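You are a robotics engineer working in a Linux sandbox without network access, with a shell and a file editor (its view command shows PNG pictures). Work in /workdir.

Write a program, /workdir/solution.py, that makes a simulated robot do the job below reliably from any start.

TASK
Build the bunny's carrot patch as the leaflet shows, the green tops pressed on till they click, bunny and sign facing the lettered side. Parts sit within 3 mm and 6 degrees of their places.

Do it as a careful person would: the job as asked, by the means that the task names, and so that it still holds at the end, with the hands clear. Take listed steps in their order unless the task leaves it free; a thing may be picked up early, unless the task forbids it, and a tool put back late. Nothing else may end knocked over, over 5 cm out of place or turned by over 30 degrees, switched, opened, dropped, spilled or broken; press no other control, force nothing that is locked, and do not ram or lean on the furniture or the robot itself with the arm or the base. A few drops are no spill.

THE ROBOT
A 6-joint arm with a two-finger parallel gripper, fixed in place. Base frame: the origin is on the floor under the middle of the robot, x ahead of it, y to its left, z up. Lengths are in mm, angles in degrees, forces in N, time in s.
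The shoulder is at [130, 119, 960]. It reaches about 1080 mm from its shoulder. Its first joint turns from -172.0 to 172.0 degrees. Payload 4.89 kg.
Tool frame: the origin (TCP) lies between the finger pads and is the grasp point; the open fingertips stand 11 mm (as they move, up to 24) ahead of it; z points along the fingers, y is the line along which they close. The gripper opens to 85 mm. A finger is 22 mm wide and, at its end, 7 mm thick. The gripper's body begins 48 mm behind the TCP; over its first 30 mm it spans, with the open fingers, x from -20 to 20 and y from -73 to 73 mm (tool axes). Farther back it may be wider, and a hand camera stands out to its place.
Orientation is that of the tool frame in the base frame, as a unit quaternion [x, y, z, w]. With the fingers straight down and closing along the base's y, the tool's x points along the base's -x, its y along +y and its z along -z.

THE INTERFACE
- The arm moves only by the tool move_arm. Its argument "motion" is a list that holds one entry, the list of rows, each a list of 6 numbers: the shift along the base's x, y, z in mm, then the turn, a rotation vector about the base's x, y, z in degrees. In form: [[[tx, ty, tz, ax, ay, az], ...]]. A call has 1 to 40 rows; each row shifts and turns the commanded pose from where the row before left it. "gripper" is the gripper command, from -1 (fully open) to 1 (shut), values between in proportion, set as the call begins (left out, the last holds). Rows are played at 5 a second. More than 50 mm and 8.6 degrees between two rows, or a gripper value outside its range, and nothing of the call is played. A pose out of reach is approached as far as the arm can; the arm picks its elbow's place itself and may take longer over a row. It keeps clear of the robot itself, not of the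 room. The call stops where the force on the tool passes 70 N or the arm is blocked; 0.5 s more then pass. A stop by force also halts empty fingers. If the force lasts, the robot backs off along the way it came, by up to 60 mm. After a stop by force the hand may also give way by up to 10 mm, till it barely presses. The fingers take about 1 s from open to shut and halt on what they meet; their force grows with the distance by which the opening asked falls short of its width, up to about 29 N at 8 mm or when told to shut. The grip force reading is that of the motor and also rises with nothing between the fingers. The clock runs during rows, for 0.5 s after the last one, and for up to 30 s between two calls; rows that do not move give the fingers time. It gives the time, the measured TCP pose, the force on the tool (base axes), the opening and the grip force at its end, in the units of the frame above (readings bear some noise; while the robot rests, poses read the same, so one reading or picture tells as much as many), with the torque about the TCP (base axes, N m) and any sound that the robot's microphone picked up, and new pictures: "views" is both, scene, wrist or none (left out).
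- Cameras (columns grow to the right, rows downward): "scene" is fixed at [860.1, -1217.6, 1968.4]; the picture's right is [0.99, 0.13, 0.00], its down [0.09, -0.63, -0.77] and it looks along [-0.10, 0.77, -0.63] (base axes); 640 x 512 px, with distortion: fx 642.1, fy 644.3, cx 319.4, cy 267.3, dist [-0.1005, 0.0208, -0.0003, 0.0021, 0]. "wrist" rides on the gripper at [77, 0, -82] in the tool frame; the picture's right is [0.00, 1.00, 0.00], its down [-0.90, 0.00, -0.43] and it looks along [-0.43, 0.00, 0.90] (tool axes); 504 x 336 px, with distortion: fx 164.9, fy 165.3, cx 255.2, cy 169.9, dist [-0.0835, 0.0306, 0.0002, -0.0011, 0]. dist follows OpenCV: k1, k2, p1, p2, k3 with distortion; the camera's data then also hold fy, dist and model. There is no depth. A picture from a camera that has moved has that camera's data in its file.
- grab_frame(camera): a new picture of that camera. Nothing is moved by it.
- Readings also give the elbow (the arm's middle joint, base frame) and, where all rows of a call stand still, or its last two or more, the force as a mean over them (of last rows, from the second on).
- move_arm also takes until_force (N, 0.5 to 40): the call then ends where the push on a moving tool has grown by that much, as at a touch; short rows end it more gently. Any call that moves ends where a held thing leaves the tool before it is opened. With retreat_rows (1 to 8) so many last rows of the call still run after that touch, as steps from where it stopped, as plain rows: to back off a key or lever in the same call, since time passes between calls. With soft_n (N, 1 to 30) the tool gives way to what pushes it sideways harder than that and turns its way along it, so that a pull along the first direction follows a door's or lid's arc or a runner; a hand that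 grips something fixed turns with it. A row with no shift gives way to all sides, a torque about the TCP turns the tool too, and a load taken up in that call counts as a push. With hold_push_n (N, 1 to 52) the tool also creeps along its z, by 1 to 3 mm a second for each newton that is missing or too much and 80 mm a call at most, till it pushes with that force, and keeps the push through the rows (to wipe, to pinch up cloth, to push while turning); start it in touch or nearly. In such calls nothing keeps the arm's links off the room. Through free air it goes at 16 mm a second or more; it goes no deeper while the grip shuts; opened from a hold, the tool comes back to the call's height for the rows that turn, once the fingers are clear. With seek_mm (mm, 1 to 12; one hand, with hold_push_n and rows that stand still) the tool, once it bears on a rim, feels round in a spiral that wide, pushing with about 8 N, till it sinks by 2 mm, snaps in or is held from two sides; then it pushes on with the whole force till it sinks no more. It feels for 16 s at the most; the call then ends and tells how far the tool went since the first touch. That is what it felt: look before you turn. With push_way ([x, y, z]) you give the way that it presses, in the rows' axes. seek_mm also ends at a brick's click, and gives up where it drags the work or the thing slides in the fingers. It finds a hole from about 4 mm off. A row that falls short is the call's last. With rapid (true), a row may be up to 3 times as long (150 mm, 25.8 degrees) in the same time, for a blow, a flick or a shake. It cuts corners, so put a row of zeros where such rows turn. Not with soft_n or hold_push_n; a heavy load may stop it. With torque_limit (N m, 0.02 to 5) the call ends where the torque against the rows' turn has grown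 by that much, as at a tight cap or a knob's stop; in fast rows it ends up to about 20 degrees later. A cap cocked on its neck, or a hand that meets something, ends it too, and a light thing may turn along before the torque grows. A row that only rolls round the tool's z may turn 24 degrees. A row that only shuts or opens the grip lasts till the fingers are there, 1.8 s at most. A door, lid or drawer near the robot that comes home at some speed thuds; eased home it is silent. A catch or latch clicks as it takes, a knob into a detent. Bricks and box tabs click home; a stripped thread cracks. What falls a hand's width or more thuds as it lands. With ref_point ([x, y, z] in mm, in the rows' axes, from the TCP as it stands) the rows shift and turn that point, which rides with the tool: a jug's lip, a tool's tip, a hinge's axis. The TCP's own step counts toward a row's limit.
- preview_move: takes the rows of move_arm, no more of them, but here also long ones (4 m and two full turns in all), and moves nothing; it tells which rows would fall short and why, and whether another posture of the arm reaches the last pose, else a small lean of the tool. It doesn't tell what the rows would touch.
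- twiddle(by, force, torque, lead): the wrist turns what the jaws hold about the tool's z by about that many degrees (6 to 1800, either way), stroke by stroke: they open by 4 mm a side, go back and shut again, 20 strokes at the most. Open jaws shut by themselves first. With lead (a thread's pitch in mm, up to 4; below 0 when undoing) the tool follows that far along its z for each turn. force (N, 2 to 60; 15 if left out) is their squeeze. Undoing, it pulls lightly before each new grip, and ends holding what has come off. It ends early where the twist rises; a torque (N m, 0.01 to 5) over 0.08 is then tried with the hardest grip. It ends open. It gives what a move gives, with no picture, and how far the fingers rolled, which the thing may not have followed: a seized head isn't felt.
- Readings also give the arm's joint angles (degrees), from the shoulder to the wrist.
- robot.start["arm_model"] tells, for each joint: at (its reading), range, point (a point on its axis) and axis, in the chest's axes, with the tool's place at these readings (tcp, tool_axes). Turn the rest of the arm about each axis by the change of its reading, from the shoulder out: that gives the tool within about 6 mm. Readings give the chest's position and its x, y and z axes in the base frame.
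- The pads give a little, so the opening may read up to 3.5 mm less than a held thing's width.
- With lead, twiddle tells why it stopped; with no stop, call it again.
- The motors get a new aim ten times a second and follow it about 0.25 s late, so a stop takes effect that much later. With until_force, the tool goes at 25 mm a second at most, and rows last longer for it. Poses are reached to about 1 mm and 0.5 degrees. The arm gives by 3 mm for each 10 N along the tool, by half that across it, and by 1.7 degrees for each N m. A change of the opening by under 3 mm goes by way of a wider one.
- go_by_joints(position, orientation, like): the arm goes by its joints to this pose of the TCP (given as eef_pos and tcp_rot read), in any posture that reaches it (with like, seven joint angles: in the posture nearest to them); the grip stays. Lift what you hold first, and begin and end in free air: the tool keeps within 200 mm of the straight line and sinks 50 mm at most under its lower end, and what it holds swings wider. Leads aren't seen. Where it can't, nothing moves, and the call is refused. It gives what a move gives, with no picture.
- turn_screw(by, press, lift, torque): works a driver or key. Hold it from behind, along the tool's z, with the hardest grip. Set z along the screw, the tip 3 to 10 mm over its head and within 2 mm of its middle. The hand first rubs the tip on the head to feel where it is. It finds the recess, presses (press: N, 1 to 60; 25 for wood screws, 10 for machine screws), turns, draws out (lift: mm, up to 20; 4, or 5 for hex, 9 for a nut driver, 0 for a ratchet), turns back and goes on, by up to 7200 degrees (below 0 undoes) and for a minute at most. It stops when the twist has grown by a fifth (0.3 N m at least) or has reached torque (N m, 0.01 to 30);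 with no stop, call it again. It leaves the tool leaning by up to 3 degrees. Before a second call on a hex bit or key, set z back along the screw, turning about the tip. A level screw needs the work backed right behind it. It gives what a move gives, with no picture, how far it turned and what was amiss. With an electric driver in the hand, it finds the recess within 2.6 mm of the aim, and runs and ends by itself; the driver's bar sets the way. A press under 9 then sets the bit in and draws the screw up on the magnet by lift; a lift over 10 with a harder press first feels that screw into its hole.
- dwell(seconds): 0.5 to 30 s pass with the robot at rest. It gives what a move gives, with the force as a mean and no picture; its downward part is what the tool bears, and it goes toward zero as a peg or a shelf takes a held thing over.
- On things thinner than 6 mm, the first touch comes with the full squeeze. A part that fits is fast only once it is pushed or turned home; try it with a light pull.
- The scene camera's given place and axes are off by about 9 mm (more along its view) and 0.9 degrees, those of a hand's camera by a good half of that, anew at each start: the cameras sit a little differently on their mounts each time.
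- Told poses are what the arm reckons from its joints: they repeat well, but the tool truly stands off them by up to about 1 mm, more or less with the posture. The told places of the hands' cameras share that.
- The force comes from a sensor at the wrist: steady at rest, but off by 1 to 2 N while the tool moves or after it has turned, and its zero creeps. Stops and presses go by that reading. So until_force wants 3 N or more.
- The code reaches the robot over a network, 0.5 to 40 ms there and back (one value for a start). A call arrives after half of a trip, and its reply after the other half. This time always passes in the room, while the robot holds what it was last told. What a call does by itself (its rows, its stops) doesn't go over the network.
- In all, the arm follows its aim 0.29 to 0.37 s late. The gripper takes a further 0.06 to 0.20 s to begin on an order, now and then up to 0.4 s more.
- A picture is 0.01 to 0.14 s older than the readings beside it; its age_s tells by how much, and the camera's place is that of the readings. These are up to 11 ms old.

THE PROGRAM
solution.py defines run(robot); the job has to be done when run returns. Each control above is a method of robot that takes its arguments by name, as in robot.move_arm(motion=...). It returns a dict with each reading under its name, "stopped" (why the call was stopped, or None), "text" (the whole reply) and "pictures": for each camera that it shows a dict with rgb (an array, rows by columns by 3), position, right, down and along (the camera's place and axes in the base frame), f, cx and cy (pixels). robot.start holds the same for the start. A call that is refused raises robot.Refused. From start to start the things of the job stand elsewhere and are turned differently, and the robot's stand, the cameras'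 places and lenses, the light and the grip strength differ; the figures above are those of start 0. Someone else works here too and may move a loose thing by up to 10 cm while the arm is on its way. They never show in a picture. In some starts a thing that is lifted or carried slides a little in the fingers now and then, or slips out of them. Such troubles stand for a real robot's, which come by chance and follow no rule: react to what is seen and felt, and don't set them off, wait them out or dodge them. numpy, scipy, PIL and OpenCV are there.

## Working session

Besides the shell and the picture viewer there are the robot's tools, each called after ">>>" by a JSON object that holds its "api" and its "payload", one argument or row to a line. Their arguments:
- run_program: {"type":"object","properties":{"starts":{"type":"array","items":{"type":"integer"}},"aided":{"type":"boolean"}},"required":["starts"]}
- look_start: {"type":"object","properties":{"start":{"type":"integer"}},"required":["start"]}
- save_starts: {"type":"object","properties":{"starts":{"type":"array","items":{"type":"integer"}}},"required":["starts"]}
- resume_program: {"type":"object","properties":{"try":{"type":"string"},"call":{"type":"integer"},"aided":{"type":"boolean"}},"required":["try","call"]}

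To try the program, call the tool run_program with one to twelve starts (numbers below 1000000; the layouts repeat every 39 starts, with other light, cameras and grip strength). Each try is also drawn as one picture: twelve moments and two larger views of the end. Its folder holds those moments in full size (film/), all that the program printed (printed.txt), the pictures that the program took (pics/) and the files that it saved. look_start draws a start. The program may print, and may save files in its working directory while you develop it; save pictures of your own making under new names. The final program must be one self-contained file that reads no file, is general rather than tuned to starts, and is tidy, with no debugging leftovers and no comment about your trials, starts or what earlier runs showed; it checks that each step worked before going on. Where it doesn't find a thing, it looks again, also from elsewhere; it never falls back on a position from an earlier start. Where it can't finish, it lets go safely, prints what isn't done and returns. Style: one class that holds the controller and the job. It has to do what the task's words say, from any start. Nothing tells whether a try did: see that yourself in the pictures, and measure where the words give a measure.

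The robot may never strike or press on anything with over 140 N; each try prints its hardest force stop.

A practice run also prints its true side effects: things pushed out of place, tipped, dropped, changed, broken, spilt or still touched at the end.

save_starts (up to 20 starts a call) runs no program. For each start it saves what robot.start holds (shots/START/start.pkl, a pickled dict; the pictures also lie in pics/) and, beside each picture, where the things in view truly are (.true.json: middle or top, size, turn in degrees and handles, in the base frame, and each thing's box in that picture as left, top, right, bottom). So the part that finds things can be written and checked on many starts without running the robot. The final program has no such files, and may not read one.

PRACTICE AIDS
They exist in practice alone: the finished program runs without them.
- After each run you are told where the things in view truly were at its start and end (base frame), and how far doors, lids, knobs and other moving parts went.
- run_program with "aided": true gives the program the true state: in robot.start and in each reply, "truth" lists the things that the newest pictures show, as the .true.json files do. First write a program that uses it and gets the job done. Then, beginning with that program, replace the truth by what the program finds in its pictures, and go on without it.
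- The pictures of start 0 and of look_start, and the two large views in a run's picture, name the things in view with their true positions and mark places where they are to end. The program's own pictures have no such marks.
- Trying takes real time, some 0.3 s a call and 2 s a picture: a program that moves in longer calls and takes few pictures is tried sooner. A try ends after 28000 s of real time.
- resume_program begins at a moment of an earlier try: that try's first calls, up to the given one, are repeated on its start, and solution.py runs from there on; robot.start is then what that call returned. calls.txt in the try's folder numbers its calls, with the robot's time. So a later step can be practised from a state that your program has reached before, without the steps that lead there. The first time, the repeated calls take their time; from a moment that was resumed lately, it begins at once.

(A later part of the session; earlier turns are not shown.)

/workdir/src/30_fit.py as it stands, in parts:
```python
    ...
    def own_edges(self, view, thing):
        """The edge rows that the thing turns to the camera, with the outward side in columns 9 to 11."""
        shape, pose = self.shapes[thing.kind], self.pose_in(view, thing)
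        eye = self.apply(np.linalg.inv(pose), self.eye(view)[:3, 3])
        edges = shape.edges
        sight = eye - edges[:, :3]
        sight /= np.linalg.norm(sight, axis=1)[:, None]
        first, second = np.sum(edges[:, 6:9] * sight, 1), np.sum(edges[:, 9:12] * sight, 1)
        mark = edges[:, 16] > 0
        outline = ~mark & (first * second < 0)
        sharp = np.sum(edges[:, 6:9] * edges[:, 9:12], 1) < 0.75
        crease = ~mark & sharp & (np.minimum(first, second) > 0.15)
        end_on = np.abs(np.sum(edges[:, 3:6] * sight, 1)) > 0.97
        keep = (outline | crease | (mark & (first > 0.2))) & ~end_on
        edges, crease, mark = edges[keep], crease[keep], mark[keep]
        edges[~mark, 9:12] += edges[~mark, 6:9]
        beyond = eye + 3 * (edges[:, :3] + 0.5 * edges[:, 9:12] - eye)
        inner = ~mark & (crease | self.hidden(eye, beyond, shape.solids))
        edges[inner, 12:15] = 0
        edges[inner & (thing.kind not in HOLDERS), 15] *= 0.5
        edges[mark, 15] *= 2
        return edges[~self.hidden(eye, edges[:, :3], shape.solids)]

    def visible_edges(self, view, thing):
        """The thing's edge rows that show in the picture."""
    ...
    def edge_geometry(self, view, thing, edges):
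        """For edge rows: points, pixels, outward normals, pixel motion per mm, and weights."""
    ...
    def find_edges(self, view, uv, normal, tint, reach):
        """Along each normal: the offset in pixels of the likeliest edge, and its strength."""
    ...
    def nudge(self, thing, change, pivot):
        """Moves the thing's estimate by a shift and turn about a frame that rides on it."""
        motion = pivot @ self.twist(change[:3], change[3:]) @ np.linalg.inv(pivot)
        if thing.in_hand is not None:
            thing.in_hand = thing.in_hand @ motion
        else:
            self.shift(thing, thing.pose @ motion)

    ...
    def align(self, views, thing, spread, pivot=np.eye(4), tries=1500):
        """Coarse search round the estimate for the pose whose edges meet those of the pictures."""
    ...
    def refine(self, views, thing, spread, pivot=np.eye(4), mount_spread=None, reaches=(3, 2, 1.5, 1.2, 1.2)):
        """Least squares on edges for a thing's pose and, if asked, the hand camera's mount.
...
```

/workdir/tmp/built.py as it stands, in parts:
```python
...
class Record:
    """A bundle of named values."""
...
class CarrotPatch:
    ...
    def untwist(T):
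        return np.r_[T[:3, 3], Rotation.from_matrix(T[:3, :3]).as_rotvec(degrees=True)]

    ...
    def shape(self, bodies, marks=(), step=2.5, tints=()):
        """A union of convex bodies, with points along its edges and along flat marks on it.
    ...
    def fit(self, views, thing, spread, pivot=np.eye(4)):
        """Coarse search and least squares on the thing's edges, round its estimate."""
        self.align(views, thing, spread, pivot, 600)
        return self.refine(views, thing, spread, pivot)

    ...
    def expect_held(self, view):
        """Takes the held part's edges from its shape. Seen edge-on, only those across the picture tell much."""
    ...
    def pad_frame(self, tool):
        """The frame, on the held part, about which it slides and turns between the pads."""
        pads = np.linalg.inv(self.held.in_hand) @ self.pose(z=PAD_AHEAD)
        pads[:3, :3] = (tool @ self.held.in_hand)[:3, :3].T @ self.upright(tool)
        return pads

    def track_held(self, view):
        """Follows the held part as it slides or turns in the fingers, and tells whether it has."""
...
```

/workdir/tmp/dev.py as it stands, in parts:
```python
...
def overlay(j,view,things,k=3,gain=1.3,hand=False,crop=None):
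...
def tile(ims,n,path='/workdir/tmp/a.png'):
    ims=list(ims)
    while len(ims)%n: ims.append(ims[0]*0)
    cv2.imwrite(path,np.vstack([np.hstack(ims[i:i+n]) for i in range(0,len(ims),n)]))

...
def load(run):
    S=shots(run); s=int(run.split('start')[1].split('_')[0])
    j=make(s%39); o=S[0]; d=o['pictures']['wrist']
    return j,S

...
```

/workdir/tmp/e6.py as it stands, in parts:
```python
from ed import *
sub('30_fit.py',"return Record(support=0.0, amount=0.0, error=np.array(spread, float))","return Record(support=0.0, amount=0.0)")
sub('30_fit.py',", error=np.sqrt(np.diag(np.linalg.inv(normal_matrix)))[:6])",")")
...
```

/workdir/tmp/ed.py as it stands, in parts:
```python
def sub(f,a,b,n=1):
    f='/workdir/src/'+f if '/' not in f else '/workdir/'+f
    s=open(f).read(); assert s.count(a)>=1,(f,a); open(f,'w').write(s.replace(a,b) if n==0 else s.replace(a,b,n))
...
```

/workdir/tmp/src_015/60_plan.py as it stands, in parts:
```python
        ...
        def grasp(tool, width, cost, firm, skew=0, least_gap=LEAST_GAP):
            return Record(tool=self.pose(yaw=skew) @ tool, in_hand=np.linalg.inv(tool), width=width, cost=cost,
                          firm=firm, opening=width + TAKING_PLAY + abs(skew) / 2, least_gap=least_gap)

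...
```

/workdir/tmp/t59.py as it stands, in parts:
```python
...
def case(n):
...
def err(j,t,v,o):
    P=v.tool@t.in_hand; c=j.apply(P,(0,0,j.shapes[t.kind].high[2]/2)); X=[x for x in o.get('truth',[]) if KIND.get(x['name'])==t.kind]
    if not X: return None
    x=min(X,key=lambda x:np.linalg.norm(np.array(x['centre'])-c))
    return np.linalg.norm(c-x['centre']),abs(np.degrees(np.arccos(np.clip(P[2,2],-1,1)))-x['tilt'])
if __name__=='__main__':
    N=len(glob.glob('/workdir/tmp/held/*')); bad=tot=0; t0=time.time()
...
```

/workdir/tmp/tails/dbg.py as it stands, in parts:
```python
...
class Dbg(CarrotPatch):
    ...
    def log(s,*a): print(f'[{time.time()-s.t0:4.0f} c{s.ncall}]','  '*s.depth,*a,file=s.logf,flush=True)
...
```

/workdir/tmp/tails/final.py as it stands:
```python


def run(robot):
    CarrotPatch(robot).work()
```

```bash
cd /workdir; cat > tmp/t60.py <<'EOF'
from t59 import *
cols=[]
for n in map(int,sys.argv[1:]):
    j,t,v,o,run,k,v0=case(n); ims=[]
    def ov(v):
        w=Record(**vars(v)); w.rgb=255*(v.rgb/255)**0.7
        im=overlay(j,w,[t],k=3,gain=1); cx=im.shape[1]-int(v.centre[0]*3)
        return im[20:760,cx-130:cx+130]
    ims=[ov(v0),ov(v)]; j.track_held(v); ims.append(ov(v)); cols.append(np.hstack(ims))
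tile(cols,2)
EOF
python3 tmp/t60.py 151 158 141 200
```

```text
(no output)
```

View /workdir/tmp/a.png

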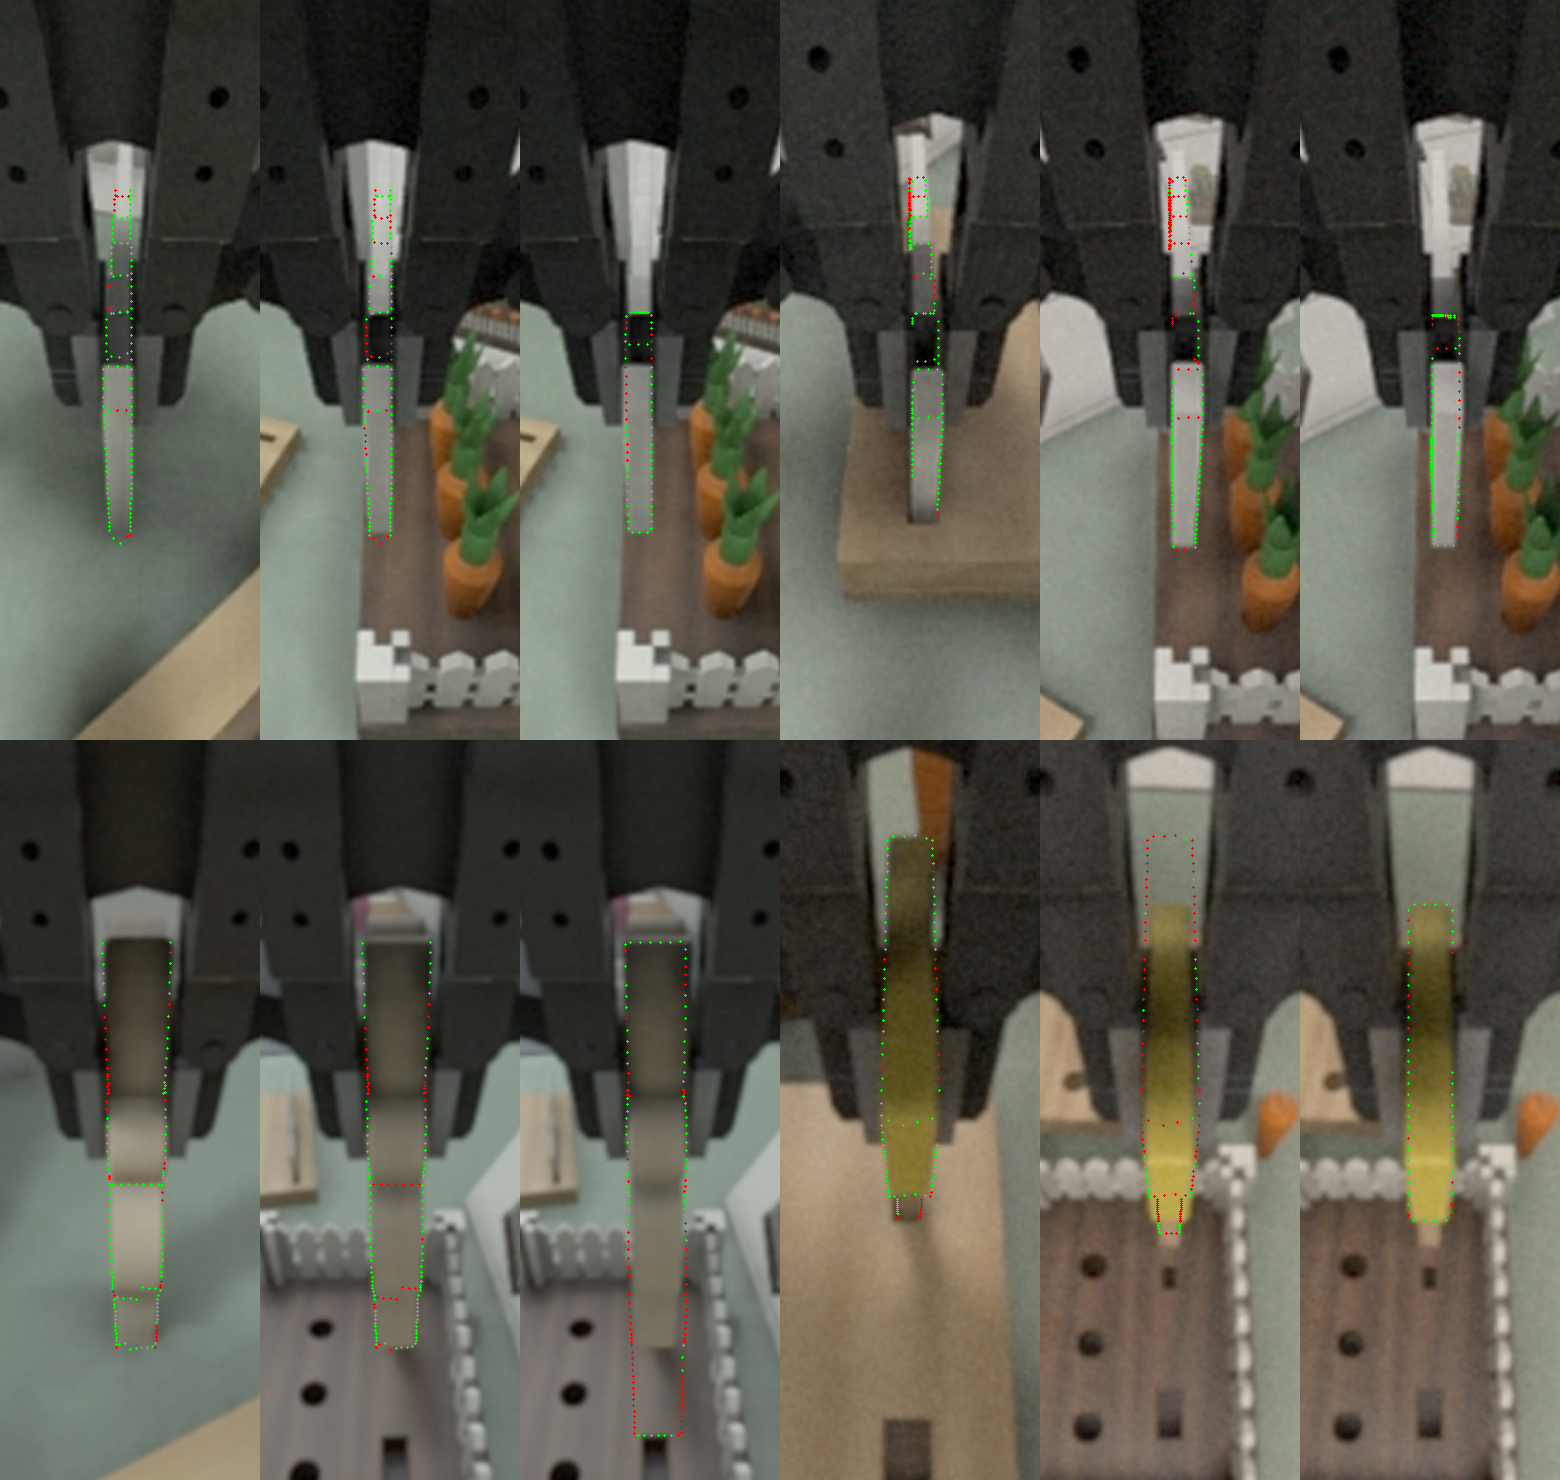

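```bash
cd /workdir; cat > tmp/e7.py <<'EOF'
from ed import *
sub('30_fit.py',"""        edges[inner, 12:15] = 0
""","""        edges[inner, 12:15], edges[inner, 16] = 0, -1
""")
EOF
cd tmp; python3 e7.py; cd ..; cat > tmp/t61.py <<'EOF'
from t59 import *
def feats(j,v,t):
    e=j.visible_edges(v,t)
    if not len(e): return np.zeros(8)
    _,uv,n,_,w=j.edge_geometry(v,t,e); m,s=j.find_edges(v,uv,n,e[:,12:15],1.2); met=s*(np.abs(m)<0.7)
    ac=np.abs(n[:,1])>0.8; inner=e[:,16]<0
    if t.grasp.firm: w=w/np.where(e[:,15]>0.3,2,0.1); ac=e[:,15]>0.3
    return np.array([x for c in (~ac&~inner,~ac&inner,ac&~inner,ac&inner) for x in (w[c]@met[c],w[c].sum())])
def cands(j,t,v,o):
    before,noted=t.in_hand,t.noted; out=[]
    free=np.array([1,0.4,1,0.05,1,0.05] if t.grasp.firm else [1,1,1,1,1,0.3]); pads=j.pad_frame(v.tool)
    def rec(kind,fit):
        d=j.untwist(np.linalg.inv(pads)@np.linalg.inv(before)@t.in_hand@pads)
        out.append(np.r_[kind,fit.support,fit.amount,err(j,t,v,o),d,feats(j,v,t)])
    near,wide=free*(0.3,0.2,0.4,1,1,1),free*(1.5,0.5,9,7,7,7)
    rec(0,j.refine([v],t,near,pads,reaches=(1.5,1.5,1.2,1.2))); t.in_hand=before
    j.align([v],t,wide,pads); rec(1,j.refine([v],t,np.maximum(near,0.4*wide),pads,reaches=(2,1.5,1.2,1.2)))
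    for x,z,turn in itertools.product((0,-6,6),range(0,-36,-7),range(-21,22,7)):
        t.in_hand=before; j.nudge(t,np.array([x,0,z,0,turn,0.]),pads); j.expect_held(v); pv=j.pad_frame(v.tool)
        j.align([v],t,free*(3.5,0,4,4,4,0),pv,300); rec(2,j.refine([v],t,free*(2,0.3,3,3,3,1),pv,reaches=(2,1.2)))
    return np.array(out)
if __name__=='__main__':
    R=[]
    for n in range(int(sys.argv[1]),208,2):
        c=case(n)
        if c is None: continue
        j,t,v,o,run,k,v0=c; b=err(j,t,v,o)
        if b is None or b[0]>40 or b[1]>40: continue
        R.append((n,t.kind,t.grasp.firm,cands(j,t,v,o)))
    pickle.dump(R,open(f'/workdir/tmp/cand{sys.argv[1]}.pkl','wb'))
EOF
export OMP_NUM_THREADS=1 OPENBLAS_NUM_THREADS=1; time (timeout 560 python3 tmp/t61.py 0 & sleep 3; timeout 560 python3 tmp/t61.py 1; wait)
```

```text
real	5m0.446s
user	9m38.722s
sys	0m0.774s
```

```bash
cd /workdir; ls -la tmp/cand*.pkl; grep -n "edges\[inner" src/30_fit.py; cat > tmp/t62.py <<'EOF'
import pickle,numpy as np
from scipy.optimize import minimize
np.set_printoptions(precision=2,suppress=True,linewidth=170)
R=pickle.load(open('/workdir/tmp/cand0.pkl','rb'))+pickle.load(open('/workdir/tmp/cand1.pkl','rb'))
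def X(C): return np.c_[C[:,11:19],np.abs(C[:,5]),np.abs(C[:,7]),np.hypot(C[:,8],C[:,9]),C[:,0]>0,C[:,0]>1]
def good(C): return (C[:,3]<3.5)&(C[:,4]<2.5)
if __name__=='__main__':
  for firm in (True,False):
    D=[(n,k,C) for n,k,f,C in R if f==firm]; T=[d for d in D if good(d[2]).any()]
    def loss(w):
        L=0
        for n,k,C in T:
            s=X(C)@w; s-=s.max(); p=np.exp(s); L-=np.log(p[good(C)].sum()/p.sum()+1e-4)
        return L+0.3*w@w
    w=minimize(loss,np.r_[.1,-.03,.1,-.03,.5,-.2,.5,-.1,-.1,-.05,-.1,0,0],method='L-BFGS-B').x
    print('firm',firm,len(D),len(T),'w',w)
    for n,k,C in D:
        c=C[np.argmax(X(C)@w)]
        if c[3]>4 or c[4]>3.5: print('  ',n,k,c[:11],'possible' if good(C).any() else 'no good candidate')
EOF
python3 tmp/t62.py
```

```text
-rw-r--r-- 1 agent agent 1989998 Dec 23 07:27 tmp/cand0.pkl
-rw-r--r-- 1 agent agent 1970454 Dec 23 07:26 tmp/cand1.pkl
82:        edges[inner, 12:15], edges[inner, 16] = 0, -1
83:        edges[inner & (thing.kind not in HOLDERS), 15] *= 0.5
firm True 88 88 w [ 0.16 -0.16  0.05  0.04  0.4  -0.37  0.63 -0.33 -1.75 -0.27 -0.56  0.24 -0.19]
firm False 115 114 w [ 0.17 -0.06  0.4  -0.34  0.37 -0.31  0.89 -0.31 -1.76 -0.14 -0.28 -0.54  0.14]
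```

```bash
cd /workdir && ls src && wc -l src/* && cat src/70_track.py
```

```text
00_head.py
05_init.py
10_geom.py
20_shapes.py
30_fit.py
35_search.py
40_arm.py
50_survey.py
60_plan.py
70_track.py
75_lost.py
80_handle.py
85_free.py
90_job.py
    92 src/00_head.py
    18 src/05_init.py
   126 src/10_geom.py
   127 src/20_shapes.py
   246 src/30_fit.py
   100 src/35_search.py
   244 src/40_arm.py
   192 src/50_survey.py
   180 src/60_plan.py
   170 src/70_track.py
   217 src/75_lost.py
   136 src/80_handle.py
   138 src/85_free.py
   132 src/90_job.py
  2118 total

    # ------------------------------------------------------------------ keeping track of things

    def base_of(self, thing):
        return thing if thing.holder is None else self.base_of(thing.holder)

    def middle(self, thing):
        """The frame in the middle of a thing, in its own axes."""
        return self.pose(z=self.shapes[thing.kind].high[2] / 2)

    def points_of(self, thing, pose=None):
        """Points along a thing's edges, at its estimate or at another pose."""
        return self.apply(thing.pose if pose is None else pose, self.shapes[thing.kind].edges[:, :3])

    def level_frame(self, thing):
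        """The frame in the middle of a thing that has the axes of the base."""
        frame = self.middle(thing)
        frame[:3, :3] = thing.pose[:3, :3].T
        return frame

    def apart(self, thing, first, second):
        """How far the thing's edges move, at the most, between two poses."""
        return np.linalg.norm(self.points_of(thing, first) - self.points_of(thing, second), axis=1).max()

    def refit(self, views, thing, near, wide, pivot=np.eye(4)):
        """Fits a thing close to its estimate, or farther off if the pictures clearly speak for that."""
        def restore(pose, in_hand):
            self.shift(thing, pose)
            thing.in_hand = in_hand

        before = thing.pose, thing.in_hand
        stayed = self.refine(views, thing, near, pivot, reaches=(1.5, 1.5, 1.2, 1.2))
        close = thing.pose, thing.in_hand
        restore(*before)
        self.align(views, thing, wide, pivot)
        moved = self.refine(views, thing, np.maximum(near, 0.4 * np.array(wide)), pivot, reaches=(2, 1.5, 1.2, 1.2))
        if moved.support > stayed.support + 0.05:
            return moved
        restore(*close)
        return stayed

    def confirm(self, views, thing, near, wide, pivot=np.eye(4)):
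        """Fits the thing round its estimate; it is missing if the pictures don't bear that out."""
        before = thing.pose
        fit = self.refit(views, thing, near, wide, pivot)
        if fit.amount < 20 or fit.support < 0.35:
            self.shift(thing, before)
            if fit.amount >= 20 and thing not in self.excused:
                raise Missing(thing)

    def track(self, views, thing):
        """Brings the estimates of a thing, and of what it stands in, up to date."""
        base = self.base_of(thing)
        reach = np.linalg.norm(np.ptp(self.points_of(base), axis=0)[:2]) / 2
        turn = 0.0 if base.kind == 'carrot' and self.tilt_of(base.pose) < 10 else 45 / reach
        self.confirm(views, base, (0.8, 0.8, 0.3, 0, 0, turn), (5, 5, 0, 0, 0, 4 * turn), self.level_frame(base))
        if thing is not base:
            turn, lean = {'carrot': 0, 'top': 2}.get(thing.kind, 0.5), 2.5 if thing.kind == 'sign' else 0.3
            self.confirm(views, thing, (0.7, 0.7, 0.2, lean, 0.1, turn), (2.5, 2.5, 0, 2 * lean, 0, 3 * turn))

    def watch(self, view):
        """Checks that the things round the hand still stand where they did."""
        for thing in self.others(self.leaflet, *self.excused):
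            if thing.holder is None and np.linalg.norm(thing.pose[:2, 3] - view.tool[:2, 3]) < 280:
                before = thing.pose
                fit = self.refine([view], thing, (2, 2, 0.5, 0, 0, 1), self.level_frame(thing), reaches=(3, 1.5))
                self.shift(thing, before)
                if fit.amount > 40 and fit.support < 0.3:
                    raise Missing(thing)

    def expect_held(self, view):
        """Takes the held part's edges from its shape. Seen edge-on, only those across the picture tell much."""
        thing = self.held
        edges = thing.noted = self.own_edges(view, thing)
        telling = (np.abs(self.edge_geometry(view, thing, edges)[2][:, 1]) > 0.8) | (not thing.grasp.firm)
        if thing.grasp.firm:
            edges[:, 15] *= np.where(telling, 2.0, 0.1)
        return telling

    def note_held(self, view):
        """Notes where the edges of the part just taken show, so that later pictures can be compared with this one."""
        thing = self.held
        telling = self.expect_held(view)
        if not thing.grasp.firm:
            self.refine([view], thing, (0.5, 0.3, 0.2, 1, 1, 0), self.pad_frame(view.tool))
        points, uv, normal, rate, _ = self.edge_geometry(view, thing, thing.noted)
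        miss, strength = self.find_edges(view, uv, normal, thing.noted[:, 12:15], 2.5 if thing.grasp.firm else 1.2)
        seen = telling & (strength > 0.3) & self.in_sight(view, points, [thing])
        shift = np.einsum('nij,nj->ni', np.linalg.pinv(rate), (seen * miss)[:, None] * normal)
        thing.noted[:, :3] += shift @ self.pose_in(view, thing)[:3, :3]

    def pad_frame(self, tool):
        """The frame, on the held part, about which it slides and turns between the pads."""
        pads = np.linalg.inv(self.held.in_hand) @ self.pose(z=PAD_AHEAD)
        pads[:3, :3] = (tool @ self.held.in_hand)[:3, :3].T @ self.upright(tool)
        return pads

    def track_held(self, view):
        """Follows the held part as it slides or turns in the fingers, and tells whether it has."""
        thing, before = self.held, self.held.in_hand
        free = np.array([1, 0.4, 1, 0.05, 1, 0.05] if thing.grasp.firm else [1, 1, 1, 1, 1, 0.3])
        pads = self.pad_frame(view.tool)
        fit = self.refit([view], thing, free * (0.3, 0.2, 0.4, 1, 1, 1), free * (1.5, 0.5, 9, 7, 7, 7), pads)
        if fit.support < 0.55:
            best = fit.support + 0.1, thing.in_hand, thing.noted
            for x, z, turn in itertools.product((0, -6, 6), range(0, -36, -7), range(-28, 29, 7)):
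                thing.in_hand = before
                self.nudge(thing, np.array([x, 0, z, 0, turn, 0.0]), pads)
                self.expect_held(view)
                pivot = self.pad_frame(view.tool)
                self.align([view], thing, free * (3.5, 0, 4, 4, 4, 0), pivot, 300)
                slid = self.refine([view], thing, free * (2, 0.3, 3, 3, 3, 1), pivot, reaches=(2, 1.2))
                share = min(1.0, slid.amount / max(0.6 * fit.amount, 10))
                merit = slid.support * share - (abs(x) + abs(turn) - z) / 800
                if merit > best[0]:
                    best = merit, thing.in_hand, thing.noted
            _, thing.in_hand, thing.noted = best
        return self.apart(thing, before, thing.in_hand) > 2

    @staticmethod
    def upright(tool):
        """Axes with y along the line on which the fingers close and z as near upright as may be."""
        x = np.cross(tool[:3, 1], (0, 0, 1))
        x /= np.linalg.norm(x)
        return np.c_[x, tool[:3, 1], np.cross(x, tool[:3, 1])]

    def front_shown(self, views, thing):
        """From -1 to 1: whether the pictures show the sign's writing or the bunny's belly on its -y side."""
        votes, amount = 0.0, 0.3
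        for view in views:
            sight = self.apply(np.linalg.inv(thing.pose), self.eye(view)[:3, 3]) - (0, 0, 80)
            distance = np.linalg.norm(sight)
            if abs(sight[1]) < 0.3 * distance or distance > 480:
                continue
            y = (np.sign(sight[1]) * self.shapes[thing.kind].high[1],)
            if thing.kind == 'bunny':
                mark, tint = self.grid((-4, 4), y, (42, 48, 54)), np.array([-0.6, 1.0, 2.8])
                ground = np.vstack([self.grid((-6, 6), y, (20, 72)), self.grid((-18, 18), y, (50,))])
            else:
                mark, tint = self.grid(range(-15, 16, 6), y, (109, 112, 118, 121)), np.array([0.9, -2.0, -2.4])
                ground = self.grid((-26, 26), y, (108, 115, 122))
            mark, ground = self.apply(thing.pose, mark), self.apply(thing.pose, ground)
            if self.in_sight(view, np.vstack([mark, ground]), [thing]).all():
                hues = self.hues(view)
                step = self.sample(hues, self.project(view, mark)).mean(0) - \
                    self.sample(hues, self.project(view, ground)).mean(0)
                weight = abs(sight[1]) / distance * (300 / distance) ** 2
                votes -= np.sign(sight[1]) * weight * np.clip(3 * (step @ tint - 0.5), -1, 1)
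                amount += weight
        return votes / amount

    def find_front(self, thing):
        """Looks at the part's faces and, if they tell, turns its estimate so that -y is its front."""
        middle, views = self.apply(thing.pose, (0, 0, 80)), []
        for side, slope in ((1, 45), (-1, 45), (1, 30), (-1, 30)):
            way = side * thing.pose[:3, 1]
            if abs(way[2]) > 0.6:
                heading, slope = self.bearing(middle) + side * slope, 15
            else:
                heading = np.degrees(np.arctan2(way[1], way[0]))
            view = self.view_of(middle, heading + np.array([0, 25, -25, 45, -45]), slope, 230)
            if view is not None:
                views.append(view)
                self.track([view], thing)
            vote = self.front_shown(views, thing)
            if abs(vote) > 0.5:
                break
        if vote < 0:
            thing.pose = thing.pose @ self.pose(yaw=180)
        thing.front_known = abs(vote) > 0.2
```

```bash
cd /workdir && cat tmp/t61.py && cat tmp/t62.py && cat tmp/held.sh && cat tmp/mk.sh
```

```text
from t59 import *
def feats(j,v,t):
    e=j.visible_edges(v,t)
    if not len(e): return np.zeros(8)
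    _,uv,n,_,w=j.edge_geometry(v,t,e); m,s=j.find_edges(v,uv,n,e[:,12:15],1.2); met=s*(np.abs(m)<0.7)
    ac=np.abs(n[:,1])>0.8; inner=e[:,16]<0
    if t.grasp.firm: w=w/np.where(e[:,15]>0.3,2,0.1); ac=e[:,15]>0.3
    return np.array([x for c in (~ac&~inner,~ac&inner,ac&~inner,ac&inner) for x in (w[c]@met[c],w[c].sum())])
def cands(j,t,v,o):
    before,noted=t.in_hand,t.noted; out=[]
    free=np.array([1,0.4,1,0.05,1,0.05] if t.grasp.firm else [1,1,1,1,1,0.3]); pads=j.pad_frame(v.tool)
    def rec(kind,fit):
        d=j.untwist(np.linalg.inv(pads)@np.linalg.inv(before)@t.in_hand@pads)
        out.append(np.r_[kind,fit.support,fit.amount,err(j,t,v,o),d,feats(j,v,t)])
    near,wide=free*(0.3,0.2,0.4,1,1,1),free*(1.5,0.5,9,7,7,7)
    rec(0,j.refine([v],t,near,pads,reaches=(1.5,1.5,1.2,1.2))); t.in_hand=before
    j.align([v],t,wide,pads); rec(1,j.refine([v],t,np.maximum(near,0.4*wide),pads,reaches=(2,1.5,1.2,1.2)))
    for x,z,turn in itertools.product((0,-6,6),range(0,-36,-7),range(-21,22,7)):
        t.in_hand=before; j.nudge(t,np.array([x,0,z,0,turn,0.]),pads); j.expect_held(v); pv=j.pad_frame(v.tool)
        j.align([v],t,free*(3.5,0,4,4,4,0),pv,300); rec(2,j.refine([v],t,free*(2,0.3,3,3,3,1),pv,reaches=(2,1.2)))
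    return np.array(out)
if __name__=='__main__':
    R=[]
    for n in range(int(sys.argv[1]),208,2):
        c=case(n)
        if c is None: continue
        j,t,v,o,run,k,v0=c; b=err(j,t,v,o)
        if b is None or b[0]>40 or b[1]>40: continue
        R.append((n,t.kind,t.grasp.firm,cands(j,t,v,o)))
    pickle.dump(R,open(f'/workdir/tmp/cand{sys.argv[1]}.pkl','wb'))
import pickle,numpy as np
from scipy.optimize import minimize
np.set_printoptions(precision=2,suppress=True,linewidth=170)
R=pickle.load(open('/workdir/tmp/cand0.pkl','rb'))+pickle.load(open('/workdir/tmp/cand1.pkl','rb'))
def X(C): return np.c_[C[:,11:19],np.abs(C[:,5]),np.abs(C[:,7]),np.hypot(C[:,8],C[:,9]),C[:,0]>0,C[:,0]>1]
def good(C): return (C[:,3]<3.5)&(C[:,4]<2.5)
if __name__=='__main__':
  for firm in (True,False):
    D=[(n,k,C) for n,k,f,C in R if f==firm]; T=[d for d in D if good(d[2]).any()]
    def loss(w):
        L=0
        for n,k,C in T:
            s=X(C)@w; s-=s.max(); p=np.exp(s); L-=np.log(p[good(C)].sum()/p.sum()+1e-4)
        return L+0.3*w@w
    w=minimize(loss,np.r_[.1,-.03,.1,-.03,.5,-.2,.5,-.1,-.1,-.05,-.1,0,0],method='L-BFGS-B').x
    print('firm',firm,len(D),len(T),'w',w)
    for n,k,C in D:
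        c=C[np.argmax(X(C)@w)]
        if c[3]>4 or c[4]>3.5: print('  ',n,k,c[:11],'possible' if good(C).any() else 'no good candidate')
export OMP_NUM_THREADS=1 OPENBLAS_NUM_THREADS=1; cd /workdir; (timeout 550 python3 tmp/t59.py 0 2 > tmp/h0.txt 2>&1 & sleep 3; timeout 550 python3 tmp/t59.py 1 2 > tmp/h1.txt 2>&1; wait); cat tmp/h0.txt tmp/h1.txt | sort -n
#!/bin/bash
# usage: mk.sh [tail]  -> builds solution.py (tail = dbg.py + tails/<tail>.py); without: the final program
cd /workdir; cat src/*.py > solution.py
if [ -n "$1" ]; then cat tmp/tails/dbg.py tmp/tails/$1.py >> solution.py; else cat tmp/tails/final.py >> solution.py; fi
python3 -m py_compile solution.py && wc -l solution.py
```

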